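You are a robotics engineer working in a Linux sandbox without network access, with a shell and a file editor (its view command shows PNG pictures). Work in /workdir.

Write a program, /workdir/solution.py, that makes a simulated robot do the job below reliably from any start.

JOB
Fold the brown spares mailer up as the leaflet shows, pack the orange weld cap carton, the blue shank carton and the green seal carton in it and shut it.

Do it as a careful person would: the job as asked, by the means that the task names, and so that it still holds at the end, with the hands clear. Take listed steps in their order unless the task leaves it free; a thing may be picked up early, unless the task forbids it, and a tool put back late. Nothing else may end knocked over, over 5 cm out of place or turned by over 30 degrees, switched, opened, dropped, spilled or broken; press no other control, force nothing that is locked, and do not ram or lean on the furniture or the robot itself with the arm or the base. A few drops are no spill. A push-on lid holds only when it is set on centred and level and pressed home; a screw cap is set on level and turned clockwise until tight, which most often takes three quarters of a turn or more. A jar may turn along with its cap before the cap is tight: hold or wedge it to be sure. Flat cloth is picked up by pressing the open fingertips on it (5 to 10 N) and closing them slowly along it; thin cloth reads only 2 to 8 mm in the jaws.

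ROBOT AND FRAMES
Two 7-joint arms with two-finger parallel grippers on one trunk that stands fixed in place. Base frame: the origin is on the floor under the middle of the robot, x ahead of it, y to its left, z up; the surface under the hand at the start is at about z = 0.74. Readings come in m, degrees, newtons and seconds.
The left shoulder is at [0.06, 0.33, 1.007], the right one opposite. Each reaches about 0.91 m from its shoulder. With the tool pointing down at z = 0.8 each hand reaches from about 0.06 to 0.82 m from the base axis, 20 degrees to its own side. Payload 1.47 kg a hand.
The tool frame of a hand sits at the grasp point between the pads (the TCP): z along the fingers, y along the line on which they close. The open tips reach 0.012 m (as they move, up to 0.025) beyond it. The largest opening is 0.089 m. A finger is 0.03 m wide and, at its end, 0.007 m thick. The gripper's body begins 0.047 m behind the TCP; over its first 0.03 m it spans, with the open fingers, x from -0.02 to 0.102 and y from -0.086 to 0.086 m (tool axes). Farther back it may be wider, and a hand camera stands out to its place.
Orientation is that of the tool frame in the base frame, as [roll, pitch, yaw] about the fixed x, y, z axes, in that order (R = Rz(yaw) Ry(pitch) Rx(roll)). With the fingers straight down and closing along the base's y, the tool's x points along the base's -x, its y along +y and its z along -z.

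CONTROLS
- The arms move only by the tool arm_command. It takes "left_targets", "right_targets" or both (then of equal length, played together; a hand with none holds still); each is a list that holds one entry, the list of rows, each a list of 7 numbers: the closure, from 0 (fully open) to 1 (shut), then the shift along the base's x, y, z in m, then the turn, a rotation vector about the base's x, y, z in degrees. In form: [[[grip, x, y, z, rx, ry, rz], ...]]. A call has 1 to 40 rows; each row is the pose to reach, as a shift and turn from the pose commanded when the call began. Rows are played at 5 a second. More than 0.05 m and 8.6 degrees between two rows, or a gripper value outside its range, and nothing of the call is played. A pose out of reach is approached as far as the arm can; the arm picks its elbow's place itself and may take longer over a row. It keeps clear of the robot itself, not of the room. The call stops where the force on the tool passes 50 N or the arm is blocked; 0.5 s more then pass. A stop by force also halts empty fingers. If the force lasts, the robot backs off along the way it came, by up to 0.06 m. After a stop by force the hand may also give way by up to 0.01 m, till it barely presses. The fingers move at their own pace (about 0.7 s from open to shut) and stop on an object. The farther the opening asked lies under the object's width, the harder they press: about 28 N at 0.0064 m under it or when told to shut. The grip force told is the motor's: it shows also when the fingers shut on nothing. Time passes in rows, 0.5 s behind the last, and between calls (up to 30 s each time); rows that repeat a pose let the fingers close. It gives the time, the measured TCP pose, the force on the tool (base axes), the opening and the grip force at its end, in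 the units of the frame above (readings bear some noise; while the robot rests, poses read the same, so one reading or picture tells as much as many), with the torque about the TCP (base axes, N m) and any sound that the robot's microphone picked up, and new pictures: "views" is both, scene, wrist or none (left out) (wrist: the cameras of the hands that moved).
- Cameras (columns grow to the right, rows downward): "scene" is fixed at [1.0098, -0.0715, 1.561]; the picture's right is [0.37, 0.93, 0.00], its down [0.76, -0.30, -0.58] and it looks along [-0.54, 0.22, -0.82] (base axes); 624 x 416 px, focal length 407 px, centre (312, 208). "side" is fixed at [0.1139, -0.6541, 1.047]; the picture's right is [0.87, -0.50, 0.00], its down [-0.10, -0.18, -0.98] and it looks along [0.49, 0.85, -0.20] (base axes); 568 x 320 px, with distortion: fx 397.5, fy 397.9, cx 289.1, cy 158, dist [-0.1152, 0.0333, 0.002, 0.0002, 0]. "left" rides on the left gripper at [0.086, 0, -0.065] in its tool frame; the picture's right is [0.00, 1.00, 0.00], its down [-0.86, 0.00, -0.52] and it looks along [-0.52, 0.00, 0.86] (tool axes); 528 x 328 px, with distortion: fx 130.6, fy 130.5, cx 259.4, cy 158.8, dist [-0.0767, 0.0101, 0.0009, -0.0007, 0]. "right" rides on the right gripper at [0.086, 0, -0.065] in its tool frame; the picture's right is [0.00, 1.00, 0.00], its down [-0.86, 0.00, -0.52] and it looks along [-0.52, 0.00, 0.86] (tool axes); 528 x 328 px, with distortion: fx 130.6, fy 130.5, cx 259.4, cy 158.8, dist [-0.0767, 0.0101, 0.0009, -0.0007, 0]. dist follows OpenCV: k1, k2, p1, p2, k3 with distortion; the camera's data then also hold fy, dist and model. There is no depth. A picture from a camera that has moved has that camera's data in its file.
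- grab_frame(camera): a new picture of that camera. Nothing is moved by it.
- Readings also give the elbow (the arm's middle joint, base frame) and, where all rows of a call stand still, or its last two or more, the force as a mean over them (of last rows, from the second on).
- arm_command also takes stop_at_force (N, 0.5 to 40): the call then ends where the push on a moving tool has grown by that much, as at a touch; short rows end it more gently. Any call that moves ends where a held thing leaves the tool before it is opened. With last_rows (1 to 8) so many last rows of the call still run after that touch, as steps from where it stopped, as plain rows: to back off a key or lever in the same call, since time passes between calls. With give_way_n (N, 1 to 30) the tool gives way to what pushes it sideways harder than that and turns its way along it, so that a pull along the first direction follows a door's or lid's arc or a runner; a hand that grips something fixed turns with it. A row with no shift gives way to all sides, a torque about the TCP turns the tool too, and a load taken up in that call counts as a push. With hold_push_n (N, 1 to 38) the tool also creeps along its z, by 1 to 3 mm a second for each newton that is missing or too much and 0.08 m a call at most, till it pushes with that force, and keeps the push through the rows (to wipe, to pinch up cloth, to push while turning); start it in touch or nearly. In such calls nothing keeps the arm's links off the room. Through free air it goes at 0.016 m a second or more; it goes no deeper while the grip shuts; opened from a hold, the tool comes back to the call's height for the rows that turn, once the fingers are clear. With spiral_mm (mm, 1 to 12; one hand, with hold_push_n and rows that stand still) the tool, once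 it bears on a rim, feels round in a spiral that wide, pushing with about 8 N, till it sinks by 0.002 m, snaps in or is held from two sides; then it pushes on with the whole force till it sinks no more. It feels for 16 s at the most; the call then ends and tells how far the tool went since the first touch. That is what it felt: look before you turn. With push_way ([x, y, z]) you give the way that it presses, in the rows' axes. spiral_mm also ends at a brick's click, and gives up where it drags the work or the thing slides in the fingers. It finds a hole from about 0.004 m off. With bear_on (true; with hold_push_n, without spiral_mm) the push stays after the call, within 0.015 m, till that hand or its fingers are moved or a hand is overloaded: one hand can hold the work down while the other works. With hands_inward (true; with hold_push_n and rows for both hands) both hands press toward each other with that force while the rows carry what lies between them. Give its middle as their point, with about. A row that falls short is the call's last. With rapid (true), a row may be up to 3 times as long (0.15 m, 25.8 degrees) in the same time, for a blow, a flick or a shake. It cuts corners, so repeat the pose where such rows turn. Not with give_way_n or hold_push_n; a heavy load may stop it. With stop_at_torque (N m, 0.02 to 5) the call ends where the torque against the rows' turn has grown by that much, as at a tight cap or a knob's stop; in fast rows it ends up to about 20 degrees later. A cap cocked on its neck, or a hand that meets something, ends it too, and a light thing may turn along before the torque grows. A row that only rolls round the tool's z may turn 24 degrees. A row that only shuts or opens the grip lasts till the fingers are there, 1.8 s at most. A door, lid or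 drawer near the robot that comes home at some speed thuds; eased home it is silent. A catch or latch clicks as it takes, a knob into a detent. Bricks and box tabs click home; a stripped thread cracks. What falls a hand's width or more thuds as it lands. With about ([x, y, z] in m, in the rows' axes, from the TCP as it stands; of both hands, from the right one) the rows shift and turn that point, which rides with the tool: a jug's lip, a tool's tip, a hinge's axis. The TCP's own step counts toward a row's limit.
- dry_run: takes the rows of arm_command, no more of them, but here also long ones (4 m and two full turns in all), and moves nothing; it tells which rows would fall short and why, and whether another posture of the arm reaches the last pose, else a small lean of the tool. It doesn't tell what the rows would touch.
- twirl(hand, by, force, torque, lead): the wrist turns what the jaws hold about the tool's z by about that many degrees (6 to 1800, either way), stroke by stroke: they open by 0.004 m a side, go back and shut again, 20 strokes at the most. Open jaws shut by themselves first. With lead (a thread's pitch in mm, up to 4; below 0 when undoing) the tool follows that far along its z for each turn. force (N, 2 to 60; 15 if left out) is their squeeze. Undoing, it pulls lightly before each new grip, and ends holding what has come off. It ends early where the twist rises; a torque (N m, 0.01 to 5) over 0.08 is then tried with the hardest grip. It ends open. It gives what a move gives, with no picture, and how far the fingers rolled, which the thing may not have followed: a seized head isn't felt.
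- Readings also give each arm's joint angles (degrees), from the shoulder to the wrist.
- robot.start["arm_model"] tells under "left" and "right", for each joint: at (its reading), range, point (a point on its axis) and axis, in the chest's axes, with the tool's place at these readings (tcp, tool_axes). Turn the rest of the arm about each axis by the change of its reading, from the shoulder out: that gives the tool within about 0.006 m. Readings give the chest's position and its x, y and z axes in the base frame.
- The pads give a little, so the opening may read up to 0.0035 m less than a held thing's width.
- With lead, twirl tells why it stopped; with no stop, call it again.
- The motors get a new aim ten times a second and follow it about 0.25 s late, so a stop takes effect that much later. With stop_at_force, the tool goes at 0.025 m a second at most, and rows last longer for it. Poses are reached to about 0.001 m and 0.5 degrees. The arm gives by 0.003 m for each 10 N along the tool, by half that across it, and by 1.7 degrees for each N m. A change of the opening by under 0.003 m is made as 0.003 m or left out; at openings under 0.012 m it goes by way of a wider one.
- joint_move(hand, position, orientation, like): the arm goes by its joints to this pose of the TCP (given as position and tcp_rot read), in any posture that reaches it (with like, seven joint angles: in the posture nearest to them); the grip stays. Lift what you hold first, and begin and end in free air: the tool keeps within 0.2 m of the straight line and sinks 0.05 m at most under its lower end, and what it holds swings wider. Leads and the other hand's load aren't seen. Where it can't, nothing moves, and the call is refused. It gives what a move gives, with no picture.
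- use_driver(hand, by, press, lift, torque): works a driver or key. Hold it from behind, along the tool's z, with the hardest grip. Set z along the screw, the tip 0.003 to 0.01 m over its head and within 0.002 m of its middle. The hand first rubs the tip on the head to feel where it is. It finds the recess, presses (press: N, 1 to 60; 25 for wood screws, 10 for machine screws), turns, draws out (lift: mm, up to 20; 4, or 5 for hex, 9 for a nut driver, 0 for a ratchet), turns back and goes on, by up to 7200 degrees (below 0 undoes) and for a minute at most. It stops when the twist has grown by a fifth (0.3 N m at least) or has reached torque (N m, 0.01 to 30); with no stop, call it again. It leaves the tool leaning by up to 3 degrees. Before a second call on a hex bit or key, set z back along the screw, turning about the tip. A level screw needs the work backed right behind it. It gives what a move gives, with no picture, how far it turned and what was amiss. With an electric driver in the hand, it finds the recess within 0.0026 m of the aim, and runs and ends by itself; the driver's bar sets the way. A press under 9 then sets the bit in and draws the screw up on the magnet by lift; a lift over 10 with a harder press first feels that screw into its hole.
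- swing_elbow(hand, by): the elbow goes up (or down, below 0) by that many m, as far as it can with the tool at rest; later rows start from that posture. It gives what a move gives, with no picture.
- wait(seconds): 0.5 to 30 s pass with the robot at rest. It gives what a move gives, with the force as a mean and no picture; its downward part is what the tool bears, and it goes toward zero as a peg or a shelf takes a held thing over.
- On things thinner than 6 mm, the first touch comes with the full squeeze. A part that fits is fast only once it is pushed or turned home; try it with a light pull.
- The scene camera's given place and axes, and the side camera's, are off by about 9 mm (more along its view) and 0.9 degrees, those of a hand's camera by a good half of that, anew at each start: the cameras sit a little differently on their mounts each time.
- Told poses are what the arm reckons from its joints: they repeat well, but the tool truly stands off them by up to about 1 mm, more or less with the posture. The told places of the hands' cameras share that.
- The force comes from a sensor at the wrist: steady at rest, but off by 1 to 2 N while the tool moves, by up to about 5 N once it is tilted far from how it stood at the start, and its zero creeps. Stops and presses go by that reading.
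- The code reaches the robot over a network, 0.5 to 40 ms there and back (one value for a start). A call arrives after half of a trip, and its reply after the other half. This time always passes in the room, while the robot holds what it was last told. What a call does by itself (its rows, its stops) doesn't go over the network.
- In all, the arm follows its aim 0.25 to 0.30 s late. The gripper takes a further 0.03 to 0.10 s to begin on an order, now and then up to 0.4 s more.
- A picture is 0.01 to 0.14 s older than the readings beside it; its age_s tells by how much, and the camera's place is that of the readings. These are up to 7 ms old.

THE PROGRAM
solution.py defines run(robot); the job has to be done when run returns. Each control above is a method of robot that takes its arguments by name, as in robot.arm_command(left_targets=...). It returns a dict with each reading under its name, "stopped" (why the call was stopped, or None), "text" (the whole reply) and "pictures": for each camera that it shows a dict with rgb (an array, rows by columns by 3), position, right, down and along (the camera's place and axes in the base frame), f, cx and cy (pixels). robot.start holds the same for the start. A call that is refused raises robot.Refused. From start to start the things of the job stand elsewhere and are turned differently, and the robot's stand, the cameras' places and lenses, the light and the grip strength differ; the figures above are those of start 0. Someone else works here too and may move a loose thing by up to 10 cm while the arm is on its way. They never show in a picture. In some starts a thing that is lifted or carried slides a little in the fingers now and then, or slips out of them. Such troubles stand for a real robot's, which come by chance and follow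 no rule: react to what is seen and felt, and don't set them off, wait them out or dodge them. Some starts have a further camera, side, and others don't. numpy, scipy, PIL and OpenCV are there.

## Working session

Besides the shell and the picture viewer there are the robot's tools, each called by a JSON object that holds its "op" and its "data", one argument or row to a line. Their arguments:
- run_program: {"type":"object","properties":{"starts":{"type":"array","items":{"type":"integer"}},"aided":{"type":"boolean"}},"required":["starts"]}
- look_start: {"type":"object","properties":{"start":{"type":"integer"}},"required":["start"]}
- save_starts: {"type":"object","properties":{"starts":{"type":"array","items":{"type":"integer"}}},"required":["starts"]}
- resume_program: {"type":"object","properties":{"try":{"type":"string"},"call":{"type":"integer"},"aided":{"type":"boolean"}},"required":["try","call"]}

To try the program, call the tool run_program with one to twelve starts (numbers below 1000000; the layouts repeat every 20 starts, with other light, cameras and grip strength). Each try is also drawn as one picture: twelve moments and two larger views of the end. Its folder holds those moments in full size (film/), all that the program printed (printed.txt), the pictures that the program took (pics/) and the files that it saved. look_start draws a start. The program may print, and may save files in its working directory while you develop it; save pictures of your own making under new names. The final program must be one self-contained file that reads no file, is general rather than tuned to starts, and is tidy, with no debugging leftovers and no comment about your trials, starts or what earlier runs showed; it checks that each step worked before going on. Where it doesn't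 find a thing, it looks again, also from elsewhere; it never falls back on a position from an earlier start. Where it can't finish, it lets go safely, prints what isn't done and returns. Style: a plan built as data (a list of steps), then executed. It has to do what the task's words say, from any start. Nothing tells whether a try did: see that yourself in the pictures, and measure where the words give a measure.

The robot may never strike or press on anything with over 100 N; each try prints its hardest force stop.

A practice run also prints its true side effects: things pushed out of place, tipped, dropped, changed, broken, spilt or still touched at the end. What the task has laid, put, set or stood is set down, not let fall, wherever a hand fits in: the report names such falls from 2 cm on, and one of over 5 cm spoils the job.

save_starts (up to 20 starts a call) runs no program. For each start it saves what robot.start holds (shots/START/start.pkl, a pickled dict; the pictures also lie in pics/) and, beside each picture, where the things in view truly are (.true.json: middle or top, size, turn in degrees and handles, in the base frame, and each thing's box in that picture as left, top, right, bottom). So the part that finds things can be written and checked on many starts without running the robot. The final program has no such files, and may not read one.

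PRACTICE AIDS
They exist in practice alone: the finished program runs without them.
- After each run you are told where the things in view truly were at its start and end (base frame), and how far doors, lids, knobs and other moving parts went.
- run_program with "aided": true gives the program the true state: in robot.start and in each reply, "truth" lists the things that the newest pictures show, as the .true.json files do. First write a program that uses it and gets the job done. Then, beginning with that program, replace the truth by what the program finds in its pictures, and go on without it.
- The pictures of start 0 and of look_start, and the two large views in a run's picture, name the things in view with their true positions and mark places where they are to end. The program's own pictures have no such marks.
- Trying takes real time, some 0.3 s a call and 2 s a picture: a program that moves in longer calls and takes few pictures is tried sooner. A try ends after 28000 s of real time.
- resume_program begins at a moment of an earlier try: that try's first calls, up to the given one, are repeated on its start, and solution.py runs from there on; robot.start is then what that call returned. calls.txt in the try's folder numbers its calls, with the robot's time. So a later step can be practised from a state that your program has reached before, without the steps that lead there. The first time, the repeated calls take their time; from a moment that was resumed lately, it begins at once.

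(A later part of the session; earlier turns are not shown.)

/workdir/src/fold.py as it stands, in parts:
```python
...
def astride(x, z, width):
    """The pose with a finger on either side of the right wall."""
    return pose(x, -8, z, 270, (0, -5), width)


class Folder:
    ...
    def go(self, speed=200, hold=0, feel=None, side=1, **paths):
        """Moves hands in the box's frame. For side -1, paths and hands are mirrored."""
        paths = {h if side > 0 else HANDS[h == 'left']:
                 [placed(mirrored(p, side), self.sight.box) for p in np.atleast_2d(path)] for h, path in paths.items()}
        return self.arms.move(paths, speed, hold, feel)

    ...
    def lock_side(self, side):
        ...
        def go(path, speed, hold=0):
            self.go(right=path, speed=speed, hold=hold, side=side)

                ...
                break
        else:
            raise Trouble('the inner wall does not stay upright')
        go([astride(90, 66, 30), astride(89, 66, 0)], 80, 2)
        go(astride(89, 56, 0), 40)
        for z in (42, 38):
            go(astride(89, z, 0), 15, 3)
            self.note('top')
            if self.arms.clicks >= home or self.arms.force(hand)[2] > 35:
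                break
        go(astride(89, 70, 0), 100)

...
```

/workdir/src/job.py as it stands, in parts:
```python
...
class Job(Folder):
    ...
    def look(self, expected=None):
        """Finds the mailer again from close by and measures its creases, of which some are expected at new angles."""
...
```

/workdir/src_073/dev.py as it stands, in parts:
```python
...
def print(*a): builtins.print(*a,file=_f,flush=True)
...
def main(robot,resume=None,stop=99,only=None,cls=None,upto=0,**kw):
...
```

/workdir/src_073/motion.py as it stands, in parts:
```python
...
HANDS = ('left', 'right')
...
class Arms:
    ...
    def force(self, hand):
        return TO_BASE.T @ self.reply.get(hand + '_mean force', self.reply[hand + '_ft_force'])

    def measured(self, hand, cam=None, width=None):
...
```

```bash
cd /workdir; cat src/dev.py src/ex.py src/fake.py src/clear.py
```

```text
import sys,os,glob,pickle,builtins,traceback
import numpy as np
from motion import *
import job,fold
np.set_printoptions(precision=1,suppress=True,linewidth=200)
_f=open('log.txt','a')
def print(*a): builtins.print(*a,file=_f,flush=True)
job.print=lambda t: print('  T:',t.split(': ',1)[-1][:70])
NM={'blue':'blue shank carton','green':'green seal carton','orange':'orange weld cap carton'}
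def key(n):
    w=n.split(); sd={'left':-1,'right':1}.get(w[0])
    if not sd: return w[0]
    return {'wall top':'top','inner wall':'inner','outer wall':'outer','lid wing':'wing'}.get(' '.join(w[1:]),' '.join(w[1:])),sd
def ab(k): return k if isinstance(k,str) else 'lr'[k[1]>0]+''.join(x[0] for x in k[0].split())
def tb(m): return np.array([-m['centre'][1]*1000,m['centre'][0]*1000,wrap(m['yaw']+90)])
class Rb:
    upto=0
    def __init__(s,rb,n): s.rb=rb; s.n=n; s.start=rb.start; s.Refused=rb.Refused; s.truth={}; s.take(rb.start)
    def take(s,r):
        for t in r.get('truth') or []: s.truth[t['name'].replace('brown spares mailer ','')]=t
    def __getattr__(s,k):
        def f(**kw):
            s.n+=1
            if s.n<=s.upto: return {**s.start,'stopped':None,'text':''}
            r=getattr(s.rb,k)(**kw)
            if k=='grab_frame': s.take(r)
            if r.get('heard'): print('  heard',s.n,r['heard'])
            for l in r['text'].split('\n'):
                if 'short' in l: print('  !',s.n,l[:200])
            if r.get('stopped') and not ('held thing' in r['stopped'] and 'pack' not in s.what and 'crease' not in s.what) and not 'stop_at_force' in kw: print('  stop',s.n,r['stopped'][:60],*[TO_BASE.T@r[h+'_ft_force'] for h in HANDS])
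            return r
        return f
class Dev(job.Job):
    loud=()
    def views(s,hands=HANDS):
        s.robot.truth={}; return super().views(hands)
    def tang(s): return {key(n):t['now'] for n,t in s.robot.truth.items() if 'now' in t}
    def looked(s,views,q):
        m=s.robot.truth.get('brown spares mailer'); T=s.tang(); S=s.sight; A=S.angles
        want=job.PLAN[s.k].creases or {}
        ks=[k for k in job.PANELS if k!='base' and (k in want and k[0] not in ('top',) or abs(T.get(k,A.get(k,0))-A.get(k,0))>7 and not (k[0] in('outer','top','inner','front ear','back ear') and s.k>7) or k in('front','back') and s.k in(7,9))]
        o=' '.join(f"{ab(k)}={A.get(k,0):.0f}"+(f"/{T[k]:.0f}" if k in T else '') for k in ks)
        e=np.r_[(S.box-tb(m))[:2],wrap(S.box[2]-tb(m)[2])] if m else np.zeros(3)
        print(f'[{s.robot.n}] q={q:.2f}',np.int32(np.round(S.box)),f"err{e}" if np.abs(e).max()>1.6 else '',o, *[f'{h[0]}q3={s.arms.reply[h+"_joint angles"][2]:.0f}' for h in HANDS if abs(s.arms.reply[h+"_joint angles"][2])>45])
        pickle.dump((views,s.sight,s.robot.truth),open(f'look{s.robot.n}.pkl','wb')) if s.keep else None
    def spotted(s,name):
        if s.aided and s.k>1: s.views(['right' if s.cartons[name][0][0]>s.sight.box[0] else 'left']) if NM[name] not in s.robot.truth or s.arms.aim['left'][6]<80 and s.arms.aim['left'][6]>20 or 20<s.arms.aim['right'][6]<80 else None
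        t=s.robot.truth.get(NM[name]); f,size=s.cartons[name]
        e=np.r_[(f-tb(t))[:2],wrap(f[2]-tb(t)[2],180)] if t else np.zeros(3)
        if s.k==1 or np.abs(e).max()>3 or tuple(size)!=job.CARTONS[name]: print(f'[{s.robot.n}]',name,np.int32(np.round(f)),size if tuple(size)!=job.CARTONS[name] else '',f"err{e}" if np.abs(e).max()>3 else '')
    def note(s,lab,cams=None):
        if s.robot.n<s.robot.upto or not (s.loud is True or lab in s.loud or s.step in s.loud): return
        A=s.arms; o=''
        if s.aided:
            s.views(cams or (('right',) if s.side>0 else ('left',))); m=s.robot.truth.get('brown spares mailer')
            if m: o=f"d{tb(m)-s.sight.box} t{m['tilt']} "
            o+=' '.join(f'{ab(k)}={v:.0f}' for k,v in s.tang().items() if abs(v)>1.5 and not (k[0] in('outer','top','inner') and s.k>9) and not (k[0].endswith('ear') and s.k>7 and abs(v-90)<2))
        print(f'[{s.robot.n}]',lab,o,'|',*[f"{h[0]} e{A.measured(h,width=A.aim[h][6])[:3]-A.aim[h][:3]} F{A.force(h)}"+(f" w{A.width(h):.1f}/{A.reply[h+'_grip_force']:.0f}" if A.width(h)>.5 else '')+(f" q3={A.reply[h+'_joint angles'][2]:.0f}" if abs(A.reply[h+'_joint angles'][2])>45 else '') for h in HANDS])
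def main(robot,resume=None,stop=99,only=None,cls=None,upto=0,**kw):
    rb=Rb(robot,0); j=(cls or Dev)(rb); k0=0; hist={}; j.keep=False
    if resume:
        hist=pickle.load(open(glob.glob(f'/workdir/runs/{resume[0]:03d}_*/hist.pkl' if isinstance(resume[0],int) else f'/workdir/runs/{resume[0]}/hist.pkl')[0],'rb')); k0=resume[1]
        rb.n,a,d=hist[k0]; j.__dict__.update(d); j.arms.__dict__.update(a)
    rb.upto=upto; ts=Arms.take_stock
    if upto: Arms.take_stock=lambda a: ts(a) if rb.n>upto else None
    j.__dict__.update(kw); j.aided=bool(rb.truth) or bool(resume)
    for k in list(only or range(k0,len(job.PLAN)))+[99]:
        hist[k]=pickle.loads(pickle.dumps((rb.n,{a:b for a,b in j.arms.__dict__.items() if a in('aim','top')},{a:b for a,b in j.__dict__.items() if a not in('robot','arms','loud','keep')})))
        pickle.dump(hist,open('hist.pkl','wb'))
        if k>=stop or k==99: print(f'== stop {k} @{rb.n}'); break
        st=job.PLAN[k]; rb.what=st.what; j.k=k; j.step=(st.args[0] if st.action is job.Job.at_edge else st.action).__name__; j.side=st.args[0] if st.args and st.args[0] in (1,-1) else 1
        print(f'=={k} {j.step[:10]} @{rb.n}')
        try: ok=j.carry_out(st)
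        except SystemExit: return
        except Exception: print(traceback.format_exc(-2)[-500:]); return
        if k==0: print(' top',round(j.arms.top,1))
        if k==1: print(' edge',round(j.edge,1),round(j.right_end)); j.looked([],0); [j.spotted(n) for n in j.cartons]
        if not ok: print('FAILED',st.what); return
from dev import *
from fold import *
from job import *
import dev,re
print=dev.print
class X(Dev):
    def st(s,lab):
        A=s.arms; s.views(); T=s.tang(); h=HANDS[s.side>0]; o=HANDS[s.side<0]; sd=s.side
        g=lambda k:f"{T[k]:.0f}" if k in T else '?'
        m=s.robot.truth.get('brown spares mailer')
        print(f"[{s.robot.n}] {lab} o/t/i {g(('outer',sd))}/{g(('top',sd))}/{g(('inner',sd))} f/b {g('front')}/{g('back')} ears {g(('front ear',sd))}/{g(('back ear',sd))} t{m['tilt'] if m else ''} at{mirrored(placed(A.measured(h),inverse(s.sight.box)),sd)[:3]} F{A.force(h)} w{A.width(h):.1f}/{A.reply[h+'_grip_force']:.1f} H{A.force(o)}")
    def lock_side(s,side):
        def go(path,speed,hold=0,lab=''):
            s.go(right=path,speed=speed,hold=hold,side=side); s.st(lab or np.atleast_2d(path)[-1][[0,2,6]])
        s.st('start')
        exec(open('/workdir/src/ex_body.py').read())
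        raise SystemExit
"""offline reach check: python3 fake.py"""
import sys,pickle,numpy as np
from scipy.spatial.transform import Rotation as Ro
from lab import Arm,T
from motion import *
import job
st=pickle.load(open('/workdir/shots/11/start.pkl','rb'))
class Fake:
    class Refused(Exception): pass
    def __init__(s):
        s.A={h:Arm(st['arm_model'][h],np.array([0,0,1.007])) for h in HANDS}
        s.q={h:np.array(st[h+'_joint angles']) for h in HANDS}
        s.M={h:T(np.array(st[h+'_position'])*1000,Ro.from_euler('xyz',st[h+'_tcp_rot'],degrees=True).as_matrix()) for h in HANDS}
        s.w={h:88.8 for h in HANDS}; s.start=s.rep(); s.n=0; s.reset()
    def reset(s): s.stat={h:[] for h in HANDS}; s.bad=[]
    def rep(s):
        r={'stopped':None,'text':''}
        for h in HANDS:
            r[h+'_position']=s.M[h][:3,3]/1000; r[h+'_tcp_rot']=Ro.from_matrix(s.M[h][:3,:3]).as_euler('xyz',degrees=True); r[h+'_grip_width']=s.w[h]/1000; r[h+'_ft_force']=np.zeros(3); r[h+'_grip_force']=0; r[h+'_joint angles']=s.q[h]
        return r
    def joint_move(s,hand,position,orientation,like):
        s.M[hand]=T(np.array(position)*1000,Ro.from_euler('xyz',orientation,degrees=True).as_matrix())
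        s.q[hand],ok=s.A[hand].ik(s.M[hand],like)
        if not ok: s.bad.append((hand,'jm'))
        return s.rep()
    def arm_command(s,**k):
        s.n+=1
        for h in HANDS:
            if h+'_targets' not in k: continue
            C=s.M[h]; rows=k[h+'_targets'][0]; prev=C
            for i,r in enumerate(rows):
                M=T(C[:3,3]+np.array(r[1:4])*1000,Ro.from_rotvec(r[4:],degrees=True).as_matrix()@C[:3,:3])
                if np.linalg.norm(M[:3,3]-prev[:3,3])>50 or np.degrees(Ro.from_matrix(M[:3,:3]@prev[:3,:3].T).magnitude())>8.6: s.bad.append((h,'long row',s.n))
                prev=M; s.M[h]=M; s.w[h]=(1-r[0])*88.8
                if i%2 and i<len(rows)-1: continue
                q0=s.q[h]; q,ok=s.A[h].ik(M,q0)
                if not ok or np.abs(q-q0).max()>100: s.bad.append((h,s.n,i,np.round(q).astype(int).tolist(),np.round(M[:3,3]).tolist()))
                s.q[h]=q; s.stat[h].append(q)
        return s.rep()
class J(job.Job):
    def note(s,*a,**k): pass
    def spotted(s,*a): pass
    def views(s,hands=HANDS): return []
    def spot(s,*a): return True
    def carry(s,name,hand,path): s.arms.move({hand:path})
    def look(s,*a): s.beside_box()
    def put(s,name,hand,place,yaw):
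        super().put(name,hand,place,yaw); s.log.append(f'{name}>{np.int32(place[:2])}'); return True
    def slide(s,corner,frames):
        super().slide(corner,frames); s.log.append(f'{frames[0][2]:.0f}slide L{max(abs(p[5]) for f in frames for p in job.cage(corner,f,1.2,0)):.0f}>{frames[-1][2]:.0f} ymax{max(card_rims(f,{})[0][:,1].max() for f in frames[1:])-s.edge:.0f}')
    log=[]
from sight import *
EDGES={0:337,6:337,9:337,10:337,19:337,1:387,5:387,16:387,17:387,2:237,3:237,7:237,12:237,15:237,4:287,11:287,13:287,14:287,18:287,8:187}
def place(n):
    import vt
    T=vt.truth(n); st=pickle.load(open(f'/workdir/shots/{n}/start.pkl','rb'))
    f=Fake(); j=J(f); j.edge=EDGES[n]; j.sight.box=vt.tbox(T['brown spares mailer']); j.log=[]
    j.right_end=Sight().table_edge([View(h,st['pictures'][h],740) for h in HANDS],(1,0),np.arange(250.,700),j.edge+np.arange(10.,350,5)) or 500
    for h,sd in zip(HANDS,(-1,1)): j.arms.swing(h,mirrored(pose(270,400,260,0),sd))
    for k,nm in (('blue','blue shank carton'),('green','green seal carton'),('orange','orange weld cap carton')):
        b=vt.tbox(T[nm]); j.cartons[k]=(b,np.array(CARTONS[k]))
    j.look=lambda *a: j.over_blank()
    try: ok=j.at_edge(lambda j: True)
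    except Trouble as e: ok=e
    n1=len(j.log); j.sight.box=np.array([-20,max(400,j.edge+99),0])
    for k in CARTONS: j.pack(k)
    print(n,round(j.right_end),ok,*j.log[:n1],'BAD %d'%len(f.bad) if f.bad else '',f.bad[:1] or '')
if sys.argv[1:2]==['place']:
    for n in range(20): place(n)
    sys.exit()
if __name__=='__main__':
    want=sys.argv[1:]
    for edge in (187,387):
        f=Fake(); j=J(f); j.edge=edge; j.sight.box=np.array([-20,edge+(98.6 if edge<200 else 84.6),0])
        for h,sd in zip(HANDS,(-1,1)): j.arms.swing(h,mirrored(pose(270,400,260,0),sd))
        j.cartons={'blue':(np.array([320,edge+100.,90]),np.array((105,28,26))),'green':(np.array([-340,edge+80.,5]),np.array((48,38,20))),'orange':(np.array([-420,edge+180.,80]),np.array((56,38,26)))}
        for sp in job.PLAN[2:]:
            if sp.action is job.Job.at_edge: sp=sp._replace(action=sp.args[0],args=())
            name=sp.action.__name__
            for h in HANDS: f.q[h]=f.A[h].posture(f.M[h]) if f.A[h].posture(f.M[h]) is not None else f.q[h]
            j.sight.angles['lid']=0; f.reset(); sp.action(j,*sp.args); j.look()
            o=' '.join(f"{h[0]}: q4 {Q[:,3].min():.0f}..{Q[:,3].max():.0f} q5 {Q[:,4].min():.0f}..{Q[:,4].max():.0f} q6 {Q[:,5].min():.0f}..{Q[:,5].max():.0f} q7 {Q[:,6].min():.0f}..{Q[:,6].max():.0f}" for h in HANDS for Q in [np.array(f.stat[h])] if len(Q))
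            if not want or name in want or f.bad: print(edge,name,*sp.args,o,'BAD %d'%len(f.bad) if f.bad else '',f.bad[:1] or '')
"""offline clearance between gripper and panels"""
from blank import *
np.set_printoptions(precision=1,suppress=True,linewidth=200)
def _box(x0,x1,y0,y1,h0,h1,step=4):
    g=[np.linspace(a,b,max(2,int(abs(b-a)/step)+2)) for a,b in((x0,x1),(y0,y1),(h0,h1))]
    P=np.stack(np.meshgrid(*g,indexing='ij'),-1); m=np.ones(P.shape[:3],bool); m[1:-1,1:-1,1:-1]=False
    return P[m]
def grip_pts(w):
    """tool frame points (x, y, height above tip)"""
    o={}; h=w/2; fl=np.interp(w,[0,45,89],[50,70,82]); d=np.interp(w,[0,45,89],[0,1.5,16.8])
    f=[_box(-15,15,h,h+7,0,10,2),_box(-15,15,h,h+12,10,42,3)]
    for t in np.linspace(0,1,6): f.append(_box(-15,15,h+(12-8)*1+t*(fl-h-16),h+12+t*(fl-h-12),42+20*t,46+20*t,4))
    f.append(_box(-15,15,fl-20,fl,62,100,5))
    f=np.vstack(f); o['fin']=np.vstack([f,f*[1,-1,1]]); 
    o['tip']=o['fin'][o['fin'][:,2]<=42]; o['knuckle']=o['fin'][o['fin'][:,2]>42]; del o['fin']
    o['body']=np.vstack([_box(-26,26,-52,52,72-d,105-d,6),_box(-55,35,-52,52,105-d,145-d,6),_box(-42,42,-42,42,145-d,260-d,8)])
    o['cam']=np.vstack([_box(82,112,-22,22,90-d,120-d,5),_box(35,100,-15,15,115-d,150-d,6)])
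    return o
def world(p):
    R=attitude(p[3],p[4:6]); return {k:(v*[1,1,-1])@R.T+p[:3] for k,v in grip_pts(p[6]).items()}
def pdist(P,poly):
    poly=np.array(poly,float); a=poly; b=np.roll(poly,-1,0); e=b-a
    d=P[:,None,:2]-a; t=np.clip((d*e).sum(-1)/(e*e).sum(-1),0,1); dd=np.linalg.norm(d-t[...,None]*e,axis=-1).min(1)
    cr=e[:,0]*d[...,1]-e[:,1]*d[...,0]; ins=(cr>=0).all(1)|(cr<=0).all(1)
    return np.hypot(np.where(ins,0,dd),P[:,2]-HINGE_Z)-CARD/2
def nm(k): return k if isinstance(k,str) else k[0]+'-+'[k[1]>0]
def clr(p,ang,lim=8,skip=(),extra=()):
    W=world(p); pl=panel_places(ang); o=[]
    for k,(_,_,_,poly) in PANELS.items():
        if k in skip: continue
        R,t=pl[k]
        for part,P in W.items():
            d=pdist((P-t)@R,poly).min()
            if d<lim: o.append(f'{part}/{nm(k)}:{d:.0f}')
    for part,P in W.items():
        if P[:,2].min()<(0 if part=='tip' else lim): o.append(f'{part}/table:{P[:,2].min():.0f}')
        for n,c,s in extra:
            d=np.linalg.norm(np.maximum(np.abs(P-c)-np.array(s)/2,0),axis=1).min()
            if d<lim: o.append(f'{part}/{n}:{d:.0f}')
    return ' '.join(o)
def hh(p,q):
    from scipy.spatial import cKDTree
    return cKDTree(np.vstack(list(world(p).values()))).query(np.vstack(list(world(q).values())))[0].min()
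def state(front=84,back=84,lid=0,tuck=0,fe=(0,0),be=(0,0),wing=(0,0),chain=((0,0,0),(0,0,0))):
    a=dict(front=front,back=back,lid=lid,tuck=tuck)
    for i,s in enumerate((-1,1)):
        a['front ear',s]=fe[i]; a['back ear',s]=be[i]; a['wing',s]=wing[i]
        for n,v in zip(('outer','top','inner'),chain[i]): a[n,s]=v
    return a
def draw(file,items,scale=1.3):
    """items: list of (angles,[poses]); three orthographic views each"""
    rows=[]
    for ang,ps in items:
        pl=panel_places(ang); ims=[]
        for ax in ((0,2),(1,2),(0,1)):
            im=np.full((int(260*scale),int(340*scale),3),255,np.uint8)
            off=np.array([170,20 if ax[1]==2 else 130])
            px=lambda P:np.int32(np.c_[(P[:,ax[0]]+off[0])*scale,im.shape[0]-(P[:,ax[1]]+off[1])*scale])
            for p,c in zip(ps,((200,120,120),(120,190,120))):
                for P in world(p).values():
                    for u in px(P): cv2.circle(im,tuple(map(int,u)),0,c)
            for k,(_,_,_,poly) in PANELS.items():
                R,t=pl[k]; cv2.polylines(im,[px(np.c_[poly,np.full(len(poly),HINGE_Z)]@R.T+t)],True,(20,60,160))
            ims.append(im)
        rows.append(np.hstack(ims))
    cv2.imwrite(file,np.vstack(rows))
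```

```bash
cd /workdir/src; time python3 fake.py 2>&1 | cut -c1-220 | tail -32; time python3 fake.py place 2>&1 | cut -c1-260 | tail -22
```

```text
187 crease_back l: q4 117..170 q5 -0..18 q6 43..72 q7 15..106 r: q4 134..169 q5 -67..13 q6 18..72 q7 -66..114  
187 stand_front l: q4 149..171 q5 -11..13 q6 16..55 q7 15..106 r: q4 156..168 q5 -68..13 q6 18..57 q7 -66..114  
187 stand_back l: q4 167..174 q5 0..49 q6 13..55 q7 76..105 r: q4 112..168 q5 -0..21 q6 39..60 q7 94..135  
187 square_up l: q4 150..172 q5 0..15 q6 19..55 q7 97..145 r: q4 147..168 q5 -0..15 q6 18..53 q7 103..149  
187 fold_ears 1 l: q4 150..153 q5 -0..36 q6 19..46 q7 77..100 r: q4 129..172 q5 -0..150 q6 19..47 q7 -29..108  
187 fold_ears -1 l: q4 130..176 q5 -0..142 q6 19..50 q7 -27..101 r: q4 147..151 q5 -0..36 q6 18..46 q7 83..106  
187 roll_side -1 l: q4 142..153 q5 -8..63 q6 19..54 q7 -168..100 r: q4 140..149 q5 -15..15 q6 17..46 q7 -164..106  
187 roll_side 1 l: q4 145..152 q5 -14..15 q6 16..46 q7 -170..100 r: q4 137..153 q5 -9..69 q6 21..51 q7 -166..106  
187 pack blue l: q4 150..151 q5 -0..15 q6 40..46 q7 97..100 r: q4 131..177 q5 -16..15 q6 26..59 q7 2..153  
187 pack green l: q4 132..176 q5 -45..15 q6 13..70 q7 -170..100 r: q4 147..149 q5 -0..15 q6 39..46 q7 103..106  
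187 pack orange l: q4 141..167 q5 -52..25 q6 14..60 q7 -163..100 r: q4 147..149 q5 -0..15 q6 39..46 q7 103..106  
187 fold_tuck l: q4 138..151 q5 -0..72 q6 40..63 q7 45..100 r: q4 95..149 q5 -41..15 q6 32..72 q7 -74..106  
187 fold_wing 1 l: q4 150..162 q5 -0..54 q6 8..46 q7 84..111 r: q4 120..150 q5 -0..113 q6 28..58 q7 30..121  
187 fold_wing -1 l: q4 122..153 q5 -0..106 q6 32..60 q7 32..115 r: q4 147..157 q5 -0..49 q6 7..46 q7 93..117  
187 shut l: q4 94..151 q5 -38..15 q6 26..84 q7 97..173 r: q4 146..151 q5 -0..65 q6 29..46 q7 60..106  
387 crease_back l: q4 66..138 q5 -0..15 q6 42..90 q7 8..100 r: q4 130..153 q5 -95..14 q6 20..72 q7 -76..104  
387 stand_front l: q4 120..137 q5 -5..15 q6 26..46 q7 8..98 r: q4 134..152 q5 -95..14 q6 16..50 q7 -76..104  
387 stand_back l: q4 136..139 q5 0..29 q6 24..46 q7 79..98 r: q4 49..136 q5 -0..18 q6 40..71 q7 92..125  
387 square_up l: q4 133..145 q5 0..15 q6 25..47 q7 94..120 r: q4 131..140 q5 -0..14 q6 26..47 q7 99..124  
387 fold_ears 1 l: q4 133..136 q5 0..28 q6 25..47 q7 80..98 r: q4 110..158 q5 -0..132 q6 19..52 q7 -17..103  
387 fold_ears -1 l: q4 111..160 q5 -0..127 q6 20..55 q7 -16..98 r: q4 131..134 q5 -0..28 q6 25..47 q7 85..103  
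387 roll_side -1 l: q4 126..137 q5 -6..58 q6 24..55 q7 -167..98 r: q4 126..133 q5 -10..14 q6 22..47 q7 -167..103  
387 roll_side 1 l: q4 131..136 q5 -10..14 q6 20..47 q7 -172..98 r: q4 121..136 q5 -6..62 q6 26..52 q7 -162..103  
387 pack blue l: q4 133..134 q5 0..14 q6 42..47 q7 94..98 r: q4 118..144 q5 -12..14 q6 29..48 q7 1..142  
387 pack green l: q4 118..147 q5 -37..14 q6 15..71 q7 -172..98 r: q4 131..133 q5 -0..14 q6 42..47 q7 99..103  
387 pack orange l: q4 106..152 q5 -41..23 q6 15..62 q7 -167..98 r: q4 131..133 q5 -0..14 q6 42..47 q7 99..103  
387 fold_tuck l: q4 120..134 q5 0..67 q6 42..65 q7 50..98 r: q4 73..133 q5 -38..14 q6 30..79 q7 -77..103  
387 fold_wing 1 l: q4 133..147 q5 0..46 q6 14..47 q7 82..100 r: q4 99..136 q5 -0..101 q6 31..64 q7 37..118  
387 fold_wing -1 l: q4 101..138 q5 -0..97 q6 34..66 q7 37..113 r: q4 131..143 q5 -0..42 q6 13..47 q7 90..106  
387 shut l: q4 70..134 q5 -34..14 q6 25..93 q7 94..161 r: q4 130..134 q5 -0..56 q6 34..47 q7 64..103  
0 381 True blue>[280 582] green>[-400  482] orange>[-460  582] 25slide L6>0 ymax368 0slide L0>0 ymax339  
1 367 True blue>[280 482] green>[-340  582] orange>[-440  582] 147slide L0>94 ymax389 94slide L1>0 ymax374 0slide L0>0 ymax339  
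2 382 True orange>[-340  482] 102slide L16>0 ymax385 0slide L0>0 ymax339  
3 473 True blue>[360 307] green>[-340  457] 176slide L14>94 ymax389 94slide L16>0 ymax374 0slide L0>0 ymax339  
4 420 True blue>[280 382] orange>[-420  532] -134slide L12>-94 ymax389 -94slide L14>0 ymax374 0slide L0>0 ymax339  
5 496 True green>[-340  457] -163slide L3>-94 ymax389 -94slide L3>0 ymax374 0slide L0>0 ymax339  
6 469 True green>[-340  582] orange>[-340  407] 127slide L5>94 ymax389 94slide L6>0 ymax374 0slide L0>0 ymax339  
7 429 True orange>[-340  432] 75slide L16>0 ymax368 0slide L0>0 ymax339  
8 421 True blue>[280 332] -16slide L19>0 ymax391 0slide L0>0 ymax353  
9 390 True blue>[280 582] green>[-340  457] 75slide L6>0 ymax368 0slide L0>0 ymax339  
10 439 True blue>[290 557] green>[-440  582] orange>[-340  507] 160slide L5>94 ymax389 94slide L6>0 ymax374 0slide L0>0 ymax339  
11 468 True green>[-360  557] -9slide L12>0 ymax363 0slide L0>0 ymax339  
12 381 True blue>[280 332] green>[-340  382] -7slide L16>0 ymax357 0slide L0>0 ymax339  
13 381 True blue>[280 357] 159slide L9>94 ymax389 94slide L11>0 ymax374 0slide L0>0 ymax339  
14 478 True blue>[310 557] green>[-340  407] orange>[-360  557] -48slide L14>0 ymax368 0slide L0>0 ymax339  
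15 444 True blue>[280 332] green>[-340  457] orange>[-440  507] 141slide L14>94 ymax389 94slide L16>0 ymax374 0slide L0>0 ymax339  
16 483 True green>[-340  532] orange>[-440  582] -26slide L3>0 ymax368 0slide L0>0 ymax339  
17 420 True orange>[-420  582] 136slide L0>94 ymax389 94slide L1>0 ymax374 0slide L0>0 ymax339  
18 383 True blue>[280 557] green>[-340  482] orange>[-340  357] -28slide L14>0 ymax368 0slide L0>0 ymax339  
19 379 True blue>[280 507] 53slide L6>0 ymax368 0slide L0>0 ymax339  
real	0m5.252s
user	0m5.012s
sys	0m0.133s

real	0m30.642s
user	0m30.542s
sys	0m0.205s
```

```bash
cd /workdir; ./D "resume=('073_start19',8),stop=10,loud=('pinch','stroked','top')"; grep -n "^==" runs/073_start19/log.txt | head -20; grep -n "^==" runs/073_start1/log.txt | head -20
```

```text
1:==0 survey @0
3:==1 calibrate @11
9:==2 crease_bac @23
17:==3 stand_fron @78
20:==4 stand_back @97
22:==5 square_up @109
24:==6 fold_ears @118
26:==7 fold_ears @134
28:==8 roll_side @150
1:==0 survey @0
3:==1 calibrate @11
9:==2 crease_bac @23
23:==3 stand_fron @119
26:==4 stand_back @138
28:==5 square_up @150
30:==6 fold_ears @159
32:==7 fold_ears @175
34:==8 roll_side @191
```

{"op": "resume_program", "data": {
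  "try": "073_start19",
  "call": 150,
  "aided": true
}}

```text
start 19: the program ran to its end; ended at 458 s after 70 calls; force stops 0; side effects: none; picture: runs/075_start19/film.png
truly, at the start (base frame, m): brown spares mailer middle [0.604, 0.067, 0.741], turned -37.0 degrees; orange weld cap carton middle [0.453, 0.512, 0.753], turned -141.0 degrees; brown spares mailer inside top [0.606, 0.07, 0.743], turned -37.0 degrees; blue shank carton middle [0.511, -0.156, 0.753], turned 178.0 degrees; green seal carton middle [0.553, 0.328, 0.75], turned 93.0 degrees; brown spares mailer front wall middle [0.556, 0.003, 0.741], turned to 0.0 degrees (shut 90.0, open 0.0); brown spares mailer left front ear middle [0.466, 0.073, 0.741], turned to -0.0 degrees (shut 90.0, open 0.0); brown spares mailer right front ear middle [0.647, -0.064, 0.741], turned to -0.0 degrees (shut 90.0, open 0.0); brown spares mailer left outer wall middle [0.509, 0.138, 0.741], turned to -0.0 degrees (shut 90.0, open 0.0); brown spares mailer left wall top middle [0.486, 0.156, 0.741], turned to 0.0 degrees (shut 90.0, open 0.0); brown spares mailer left inner wall middle [0.464, 0.173, 0.741], turned to 0.0 degrees (shut 90.0, open 0.0); brown spares mailer right outer wall middle [0.699, -0.005, 0.741], turned to -0.0 degrees (shut 90.0, open 0.0); brown spares mailer right wall top middle [0.722, -0.023, 0.741], turned to 0.0 degrees (shut 90.0, open 0.0); brown spares mailer right inner wall middle [0.745, -0.04, 0.741], turned to 0.0 degrees (shut 90.0, open 0.0); brown spares mailer left back ear middle [0.561, 0.197, 0.741], turned to 0.0 degrees (shut 90.0, open 0.0); brown spares mailer back wall middle [0.652, 0.13, 0.741], turned to -0.0 degrees (shut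 90.0, open 0.0)
truly, at the end (base frame, m): brown spares mailer middle [0.439, 0.02, 0.741], turned -90.0 degrees; orange weld cap carton middle [0.453, 0.512, 0.753], turned -141.0 degrees; brown spares mailer inside top [0.443, 0.02, 0.743], turned -90.0 degrees; blue shank carton middle [0.506, -0.28, 0.753], turned -180.0 degrees; green seal carton middle [0.553, 0.328, 0.75], turned 93.0 degrees; brown spares mailer left lid wing middle [0.493, 0.121, 0.846], turned to 0.2 degrees (shut 90.0, open 0.0); brown spares mailer right lid wing middle [0.495, -0.08, 0.846], turned to 0.0 degrees (shut 90.0, open 0.0); brown spares mailer left wall top middle [0.438, 0.11, 0.793], turned to 78.3 degrees (shut 90.0, open 0.0); brown spares mailer right wall top middle [0.44, -0.07, 0.792], turned to 92.5 degrees (shut 90.0, open 0.0); brown spares mailer right outer wall middle [0.44, -0.074, 0.767], turned to 89.4 degrees (shut 90.0, open 0.0); brown spares mailer left outer wall middle [0.438, 0.113, 0.767], turned to 89.6 degrees (shut 90.0, open 0.0); brown spares mailer left inner wall middle [0.438, 0.106, 0.769], turned to 100.7 degrees (shut 90.0, open 0.0); brown spares mailer right inner wall middle [0.44, -0.067, 0.767], turned to 86.6 degrees (shut 90.0, open 0.0); brown spares mailer right front ear middle [0.409, -0.071, 0.766], turned to 89.5 degrees (shut 90.0, open 0.0); brown spares mailer left back ear middle [0.469, 0.11, 0.766], turned to 89.5 degrees (shut 90.0, open 0.0); brown spares mailer right back ear middle [0.471, -0.07, 0.766], turned to 89.4 degrees (shut 90.0, open 0.0)
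truly, parts that move: brown spares mailer front wall turns from 90 (shut) to 0 (open) degrees: 0 at the start, 0 to 87.9 on the way, 87.9 at the end; brown spares mailer left front ear turns from 90 (shut) to 0 (open) degrees: -0 at the start, -0 to 90.1 on the way, 89.5 at the end; brown spares mailer right front ear turns from 90 (shut) to 0 (open) degrees: -0 at the start, -0 to 91.4 on the way, 89.5 at the end; brown spares mailer left outer wall turns from 90 (shut) to 0 (open) degrees: -0 at the start, -0 to 90.5 on the way, 89.6 at the end; brown spares mailer left wall top turns from 90 (shut) to 0 (open) degrees: 0 at the start, -0.1 to 80.1 on the way, 78.3 at the end; brown spares mailer left inner wall turns from 90 (shut) to 0 (open) degrees: 0 at the start, 0 to 110.9 on the way, 100.7 at the end; brown spares mailer right outer wall turns from 90 (shut) to 0 (open) degrees: -0 at the start, -0 to 90.5 on the way, 89.4 at the end; brown spares mailer right wall top turns from 90 (shut) to 0 (open) degrees: 0 at the start, -0.1 to 99.1 on the way, 92.5 at the end
```

```bash
cd /workdir; ./L; sed -n 28,60p runs/073_start19/log.txt | cut -c1-200
```

```text
#### 075_start19

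==8 roll_side @150
[168] pinch d[-0.8 -1. -0.4] t2 lt=69 li=111 lo=90 ro=2 | l e[-0.6 -0.8 -0.2] F[-1.1 -0.3 -3.8] w9.7/13 r e[0.1 0. 0.8] F[0.9 -0.3 3.8] w3.3/25
[173] stroked d[0.2 -0. -0.4] t0 li=109 lo=90 lt=71 | l e[-0.1 2.3 10.5] F[-5. -4.4 18.4] w9.7/13 r e[0.5 -0.2 0.5] F[1.4 1.9 1.2] w3.3/25  heard 178 click, click
[179] top d[0.2 -1. -0.4] t0 lt=80 li=100 lo=90 | l e[1.3 -0.3 12.9] F[-5. -9. 24.1] r e[-0. 0. 0.5] F[0.5 1.2 0.9] w2.9/25 [186] q=0.95 [-19 439 0] lo=94/90 li=87/99 rq3=54
==9 roll_side @186
[204] pinch d[0.2 -0.2 -0.4] t2 lt=80 ri=109 li=100 lo=90 ro=90 rt=71 | l e[-0.1 -0.2 1.4] F[0.6 -0.4 3.5] w9.7/28 r e[0.9 0.1 -1.2] F[-0.4 -0.1 -4.2] w9.7/13  heard 206 click, click
[207] stroked d[-0.8 -0.2 -0.4] t0 lt=80 ri=100 li=101 ro=90 lo=90 rt=80 | l e[-1.3 -0.1 0.5] F[-2.5 0.7 -0.2] w9.7/28 r e[-0.3 0.9 7.] F[4.9 -5.1 16.1] w9.7/12
[213] top d[-0.8 -0.2 0.6] t0 lt=80 li=101 lo=90 rt=94 ro=90 ri=87 | l e[-1. -0.5 0.6] F[-0.5 0.5 -1.1] w9.7/28 r e[-1.8 0.8 11.7] F[4.5 -7.7 25.9] [220] q=0.89 [-19 438 0] front=90 back=87 ro=94/89 ri=87/87
== stop 10 @220
==8 roll_side @150
[170] stroked d[-2.8  2.   0.6] t0 li=114 lo=90 lt=65 | l e[-3.   3.2  9.3] F[-10.2  -3.   18.8] w9.2/14 r e[-2.5  3.2  8.3] F[ 1.7 -2.3 15.3] w3.3/25
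[176] top d[-2.8  2.   0.6] t0 li=85 lt=38 lo=53 lbe=92 | l e[ 1.9  1.  11.6] F[-4.5 -9.  24.2] r e[-2.4  3.4  7.8] F[ 0.7 -0.5 12.6] w3.3/25
[178] top d[-2.8  2.   0.6] t0 li=87 lt=36 lo=54 lbe=98 | l e[ 2.7  1.1 15.3] F[ -4.9 -11.1  30.3] r e[-2.4  3.4  7.6] F[ 0.6 -0.1 12.1] w3.3/25
[180] top d[-2.8  2.   0.6] t0 li=89 lt=34 lfe=96 lo=55 lbe=103 | l e[ 3.3  1.1 18.1] F[ -6.  -13.3  36.6] r e[-2.4  3.3  7.5] F[ 0.5  0.2 11.6] w3.3/25
[188] q=0.88 [-21 442   1]  lo=54/52 li=87/68 rq3=50
  T: the inner wall does not stay upright
[216] q=0.85 [-31 440   0] err[ 3.5  0.9 -0.3] lw=-9/0 lo=38/41 li=83/62 rq3=51
  T: the inner wall does not stay upright
[244] q=0.80 [-33 440   0]  lo=42/43 li=83/68 rq3=48
  T: the inner wall does not stay upright
[275] q=0.80 [-34 441   0]  lo=42/43 li=83/68 rq3=52
FAILED roll the left side wall over its ears
```

```bash
cd /workdir; python3 - <<'E'
import re
p='src/fold.py'; s=open(p).read()
s=s.replace("""            if self.arms.clicks >= home or self.arms.force(hand)[2] > 35:
                break
        go(astride(89, 70, 0), 100)""","""            if self.arms.force(hand)[2] > 32:
                break
        go(astride(89, 70, 0), 100)""")
open(p,'w').write(s)
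p='src/dev.py'; s=open(p).read()
s=s.replace("def main(robot,resume=None,stop=99,only=None,cls=None,upto=0,**kw):","def main(robot,resume=None,stop=99,only=None,cls=None,upto=0,fresh=0,**kw):")
s=s.replace("""        print(f'=={k} {j.step[:10]} @{rb.n}')
""","""        if fresh:
            rb.n=fresh; fresh=0; j.arms.aim={h:j.arms.measured(h,180 if h=='left' else 0) for h in HANDS}
            j.look({c:a[0] for c,a in (st.creases or {}).items()})
        print(f'=={k} {j.step[:10]} @{rb.n}')
""")
open(p,'w').write(s)
E
./D "resume=('073_start19',8),fresh=188,stop=9,loud=('pinch','stroked','top')"
```

```text
(no output)
```

{"op": "resume_program", "data": {
  "try": "073_start19",
  "call": 188,
  "aided": true
}}

```text
start 19: the program ran to its end; ended at 704 s after 167 calls; force stops 0; side effects: none; picture: runs/076_start19/film.png
truly, at the start (base frame, m): brown spares mailer middle [0.604, 0.067, 0.741], turned -37.0 degrees; orange weld cap carton middle [0.453, 0.512, 0.753], turned -141.0 degrees; brown spares mailer inside top [0.606, 0.07, 0.743], turned -37.0 degrees; blue shank carton middle [0.511, -0.156, 0.753], turned 178.0 degrees; green seal carton middle [0.553, 0.328, 0.75], turned 93.0 degrees; brown spares mailer front wall middle [0.556, 0.003, 0.741], turned to 0.0 degrees (shut 90.0, open 0.0); brown spares mailer left front ear middle [0.466, 0.073, 0.741], turned to -0.0 degrees (shut 90.0, open 0.0); brown spares mailer right front ear middle [0.647, -0.064, 0.741], turned to -0.0 degrees (shut 90.0, open 0.0); brown spares mailer left outer wall middle [0.509, 0.138, 0.741], turned to -0.0 degrees (shut 90.0, open 0.0); brown spares mailer left wall top middle [0.486, 0.156, 0.741], turned to 0.0 degrees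 (shut 90.0, open 0.0); brown spares mailer left inner wall middle [0.464, 0.173, 0.741], turned to 0.0 degrees (shut 90.0, open 0.0); brown spares mailer right outer wall middle [0.699, -0.005, 0.741], turned to -0.0 degrees (shut 90.0, open 0.0); brown spares mailer right wall top middle [0.722, -0.023, 0.741], turned to 0.0 degrees (shut 90.0, open 0.0); brown spares mailer right inner wall middle [0.745, -0.04, 0.741], turned to 0.0 degrees (shut 90.0, open 0.0); brown spares mailer left back ear middle [0.561, 0.197, 0.741], turned to 0.0 degrees (shut 90.0, open 0.0); brown spares mailer back wall middle [0.652, 0.13, 0.741], turned to -0.0 degrees (shut 90.0, open 0.0)
truly, at the end (base frame, m): brown spares mailer middle [0.441, 0.014, 0.741], turned -91.0 degrees; orange weld cap carton middle [0.453, 0.512, 0.753], turned -141.0 degrees; brown spares mailer inside top [0.445, 0.014, 0.743], turned -91.0 degrees; blue shank carton middle [0.506, -0.28, 0.753], turned -180.0 degrees; green seal carton middle [0.553, 0.328, 0.75], turned 93.0 degrees; brown spares mailer left wall top middle [0.443, 0.139, 0.785], turned to 38.0 degrees (shut 90.0, open 0.0); brown spares mailer right lid wing middle [0.503, -0.088, 0.846], turned to 0.0 degrees (shut 90.0, open 0.0); brown spares mailer left inner wall middle [0.443, 0.115, 0.796], turned to 72.0 degrees (shut 90.0, open 0.0); brown spares mailer left lid wing middle [0.506, 0.113, 0.846], turned to 0.2 degrees (shut 90.0, open 0.0); brown spares mailer right inner wall middle [0.438, -0.162, 0.743], turned to 0.2 degrees (shut 90.0, open 0.0); brown spares mailer left outer wall middle [0.443, 0.123, 0.762], turned to 51.7 degrees (shut 90.0, open 0.0); brown spares mailer right wall top middle [0.438, -0.134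, 0.742], turned to 0.4 degrees (shut 90.0, open 0.0); brown spares mailer right back ear middle [0.473, -0.08, 0.768], turned to 82.6 degrees (shut 90.0, open 0.0); brown spares mailer left back ear middle [0.476, 0.106, 0.768], turned to 82.8 degrees (shut 90.0, open 0.0); brown spares mailer left front ear middle [0.412, 0.106, 0.766], turned to 85.5 degrees (shut 90.0, open 0.0); brown spares mailer right front ear middle [0.408, -0.077, 0.766], turned to 87.4 degrees (shut 90.0, open 0.0)
truly, parts that move: brown spares mailer front wall turns from 90 (shut) to 0 (open) degrees: 0 at the start, 0 to 92.7 on the way, 88.7 at the end; brown spares mailer left front ear turns from 90 (shut) to 0 (open) degrees: -0 at the start, -0 to 100.5 on the way, 85.5 at the end; brown spares mailer right front ear turns from 90 (shut) to 0 (open) degrees: -0 at the start, -0 to 91.5 on the way, 87.4 at the end; brown spares mailer left outer wall turns from 90 (shut) to 0 (open) degrees: -0 at the start, -0 to 90.5 on the way, 51.7 at the end; brown spares mailer left wall top turns from 90 (shut) to 0 (open) degrees: 0 at the start, -0.1 to 70.8 on the way, 38 at the end; brown spares mailer left inner wall turns from 90 (shut) to 0 (open) degrees: 0 at the start, 0 to 120.6 on the way, 72 at the end; brown spares mailer right outer wall turns from 90 (shut) to 0 (open) degrees: -0 at the start, -0 to 1.8 on the way, 1 at the end; brown spares mailer right wall top turns from 90 (shut) to 0 (open) degrees: 0 at the start, -0.1 to 0.5 on the way, 0.4 at the end
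```

```bash
cd /workdir; ./L
```

```text
#### 076_start19
 [191] q=0.87 [-18 441 0] lo=50/51 li=87/65 rq3=46
==8 roll_side @191
[205] pinch d[-0.8 -0.1 -0.2] t2 li=120 lo=90 lt=59 ro=2 | l e[-0.8 -0.4 -1.1] F[-0.6 -0.6 -4.1] w9.7/14 q3=-124 r e[-0.1 0.6 0.4] F[0.7 -0.1 4.] w3.3/25
[210] stroked d[0.2 -0.1 -0.2] t0 li=117 lo=90 lt=63 | l e[-0.3 2.3 8.1] F[-6.4 -4.1 21.4] w9.7/15 q3=-127 r e[0.3 -0.1 0.6] F[0.9 1.9 3.8] w3.3/25
[216] top d[0.2 -1.1 -0.2] t0 li=82 lt=41 lfe=92 lo=53 lbe=101 | l e[2.1 0.2 11.2] F[-6.4 -8.8 31.4] q3=-113 r e[0.4 -0.9 0.1] F[0.2 -0.3 2.4] w3.3/25
[218] top d[0.2 -1.1 -0.2] t0 li=84 lt=38 lfe=100 lo=55 lbe=108 | l e[3.4 0.3 15.1] F[-7.5 -13. 42.4] q3=-113 r e[0.3 -0.9 0.1] F[0.4 0.5 1.8] w2.9/25 [227] q=0.90 [-17 441 0] lo=50/51 li=87/70 rq3=48
[241] pinch d[-0.8 1.5 0.1] t2 li=120 lo=90 lt=59 | l e[-0.5 -0.3 -1.] F[-0.5 -0.9 -4.2] w9.7/13 q3=-123 r e[0.2 0.5 0.5] F[0.8 0.2 3.7] w3.3/25
[246] stroked d[1.2 0.5 -0.9] t0 li=115 lo=90 lt=64 | l e[0.2 2.9 8.2] F[-5.8 -3.5 18.3] w9.7/13 q3=-127 r e[0.7 0. -0.2] F[1.1 1.6 2.] w3.3/25
[251] pinch d[-0.8 0.5 0.1] t2 li=120 lo=90 lt=59 | l e[-0.4 -0.2 -0.9] F[-0.6 -0.2 -4.3] w9.7/12 q3=-122 r e[0.3 0.4 0.1] F[1. -0.2 3.7] w3.3/26
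[256] stroked d[1.2 0.5 -0.9] t0 li=116 lo=90 lt=64 | l e[0.4 2.9 7.3] F[-5.2 -2.9 15.9] w9.7/13 q3=-126 r e[0.8 -0.4 -0.2] F[1. 0.2 2.3] w3.3/25
[262] top d[0.2 0.5 -0.9] t0 li=84 lt=38 lfe=88 lo=54 | l e[2.8 0.5 11.5] F[-5.8 -10.5 30.8] q3=-113 r e[1. -0.3 -0.4] F[0.7 1.1 0.9] w2.9/25
[264] top d[1.2 0.5 -0.9] t0 li=86 lt=36 lfe=92 lo=57 lbe=105 | l e[5.5 0.5 15.] F[-4.9 -12.5 40.5] q3=-113 r e[1. -0.4 -0.5] F[0.8 1.6 0.7] w2.9/25 [273] q=0.87 [-16 441 0] lo=50/51 li=87/71 rq3=52
[287] pinch d[-0.1 1. -0.5] t2 li=120 lo=90 lt=59 | l e[-0.4 0.1 -1.2] F[-0.8 -0.6 -4.2] w9.7/13 q3=-124 r e[0.3 1.3 1.2] F[1.1 0.2 3.4] w3.3/25
[292] stroked d[0.9 1. -0.5] t0 li=115 lo=90 lt=65 | l e[0.4 2.8 8.6] F[-4.2 -4.3 19.8] w9.7/14 q3=-127 r e[0.9 0.5 0.1] F[1.8 1.3 0.6] w3.3/25
[298] top d[0.9 0. -0.5] t0 li=84 lt=38 lfe=88 lo=53 | l e[3. 0.8 11.4] F[-6. -8.5 30.] q3=-113 r e[0.7 0.1 0.2] F[1.1 1.1 0.] w3.3/25
[300] top d[0.9 0. -0.5] t0 li=86 lt=36 lfe=94 lo=57 lbe=106 | l e[5.8 0.9 15.2] F[-4.8 -11.9 40.2] q3=-113 r e[0.8 -0. 0.2] F[1. 1.6 -0.1] w3.3/25 [309] q=0.87 [-14 442 -1] lo=50/52 li=87/72 rq3=53
[323] pinch d[-0.6 0.4 -0.3] t1 li=121 lt=58 lo=90 | l e[-0.2 -0.9 -0.7] F[-0.2 -0.6 -3.4] w9.7/12 q3=-123 r e[0.6 0.4 0.5] F[0.4 0. 3.2] w3.3/25
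[328] stroked d[1.4 0.4 -0.3] t0 li=117 lo=90 lt=62 | l e[0.5 3. 7.8] F[-3.2 -1.5 17.] w9.7/12 q3=-126 r e[1. 0. 0.4] F[1.3 1.1 3.6] w3.3/25
[333] pinch d[-0.6 0.4 -0.3] t1 li=120 lt=59 lo=90 | l e[-0.1 -0. -0.7] F[0.2 -0.6 -3.2] w9.2/13 q3=-120 r e[0.7 0.4 0.4] F[0.2 -0.1 3.2] w3.3/25
[338] stroked d[0.4 0.4 -0.3] t0 li=117 lo=90 lt=63 | l e[0.1 3. 8.2] F[-3.9 -2.1 18.5] w9.7/14 q3=-125 r e[1. -0.2 0.2] F[0.7 0.7 3.6] w3.3/25
[344] top d[0.4 -0.6 -0.3] t0 li=83 lt=40 lo=54 lbe=97 | l e[2.5 0.5 11.3] F[-6. -9.1 30.9] q3=-112 r e[1.1 -0.3 0.2] F[0.3 0.8 1.5] w2.9/25
[346] top d[0.4 -0.6 -0.3] t0 li=84 lt=38 lfe=100 lo=56 lbe=107 | l e[4.1 0.7 15.1] F[-6.7 -11.5 41.1] q3=-112 r e[1.1 -0.4 0.2] F[0.5 1.7 1.5] w2.9/25 [355] q=0.88 [-13 442 -1] lo=50/52 li=87/72 rq3=54 FAILED roll the left side wall over its ears
```

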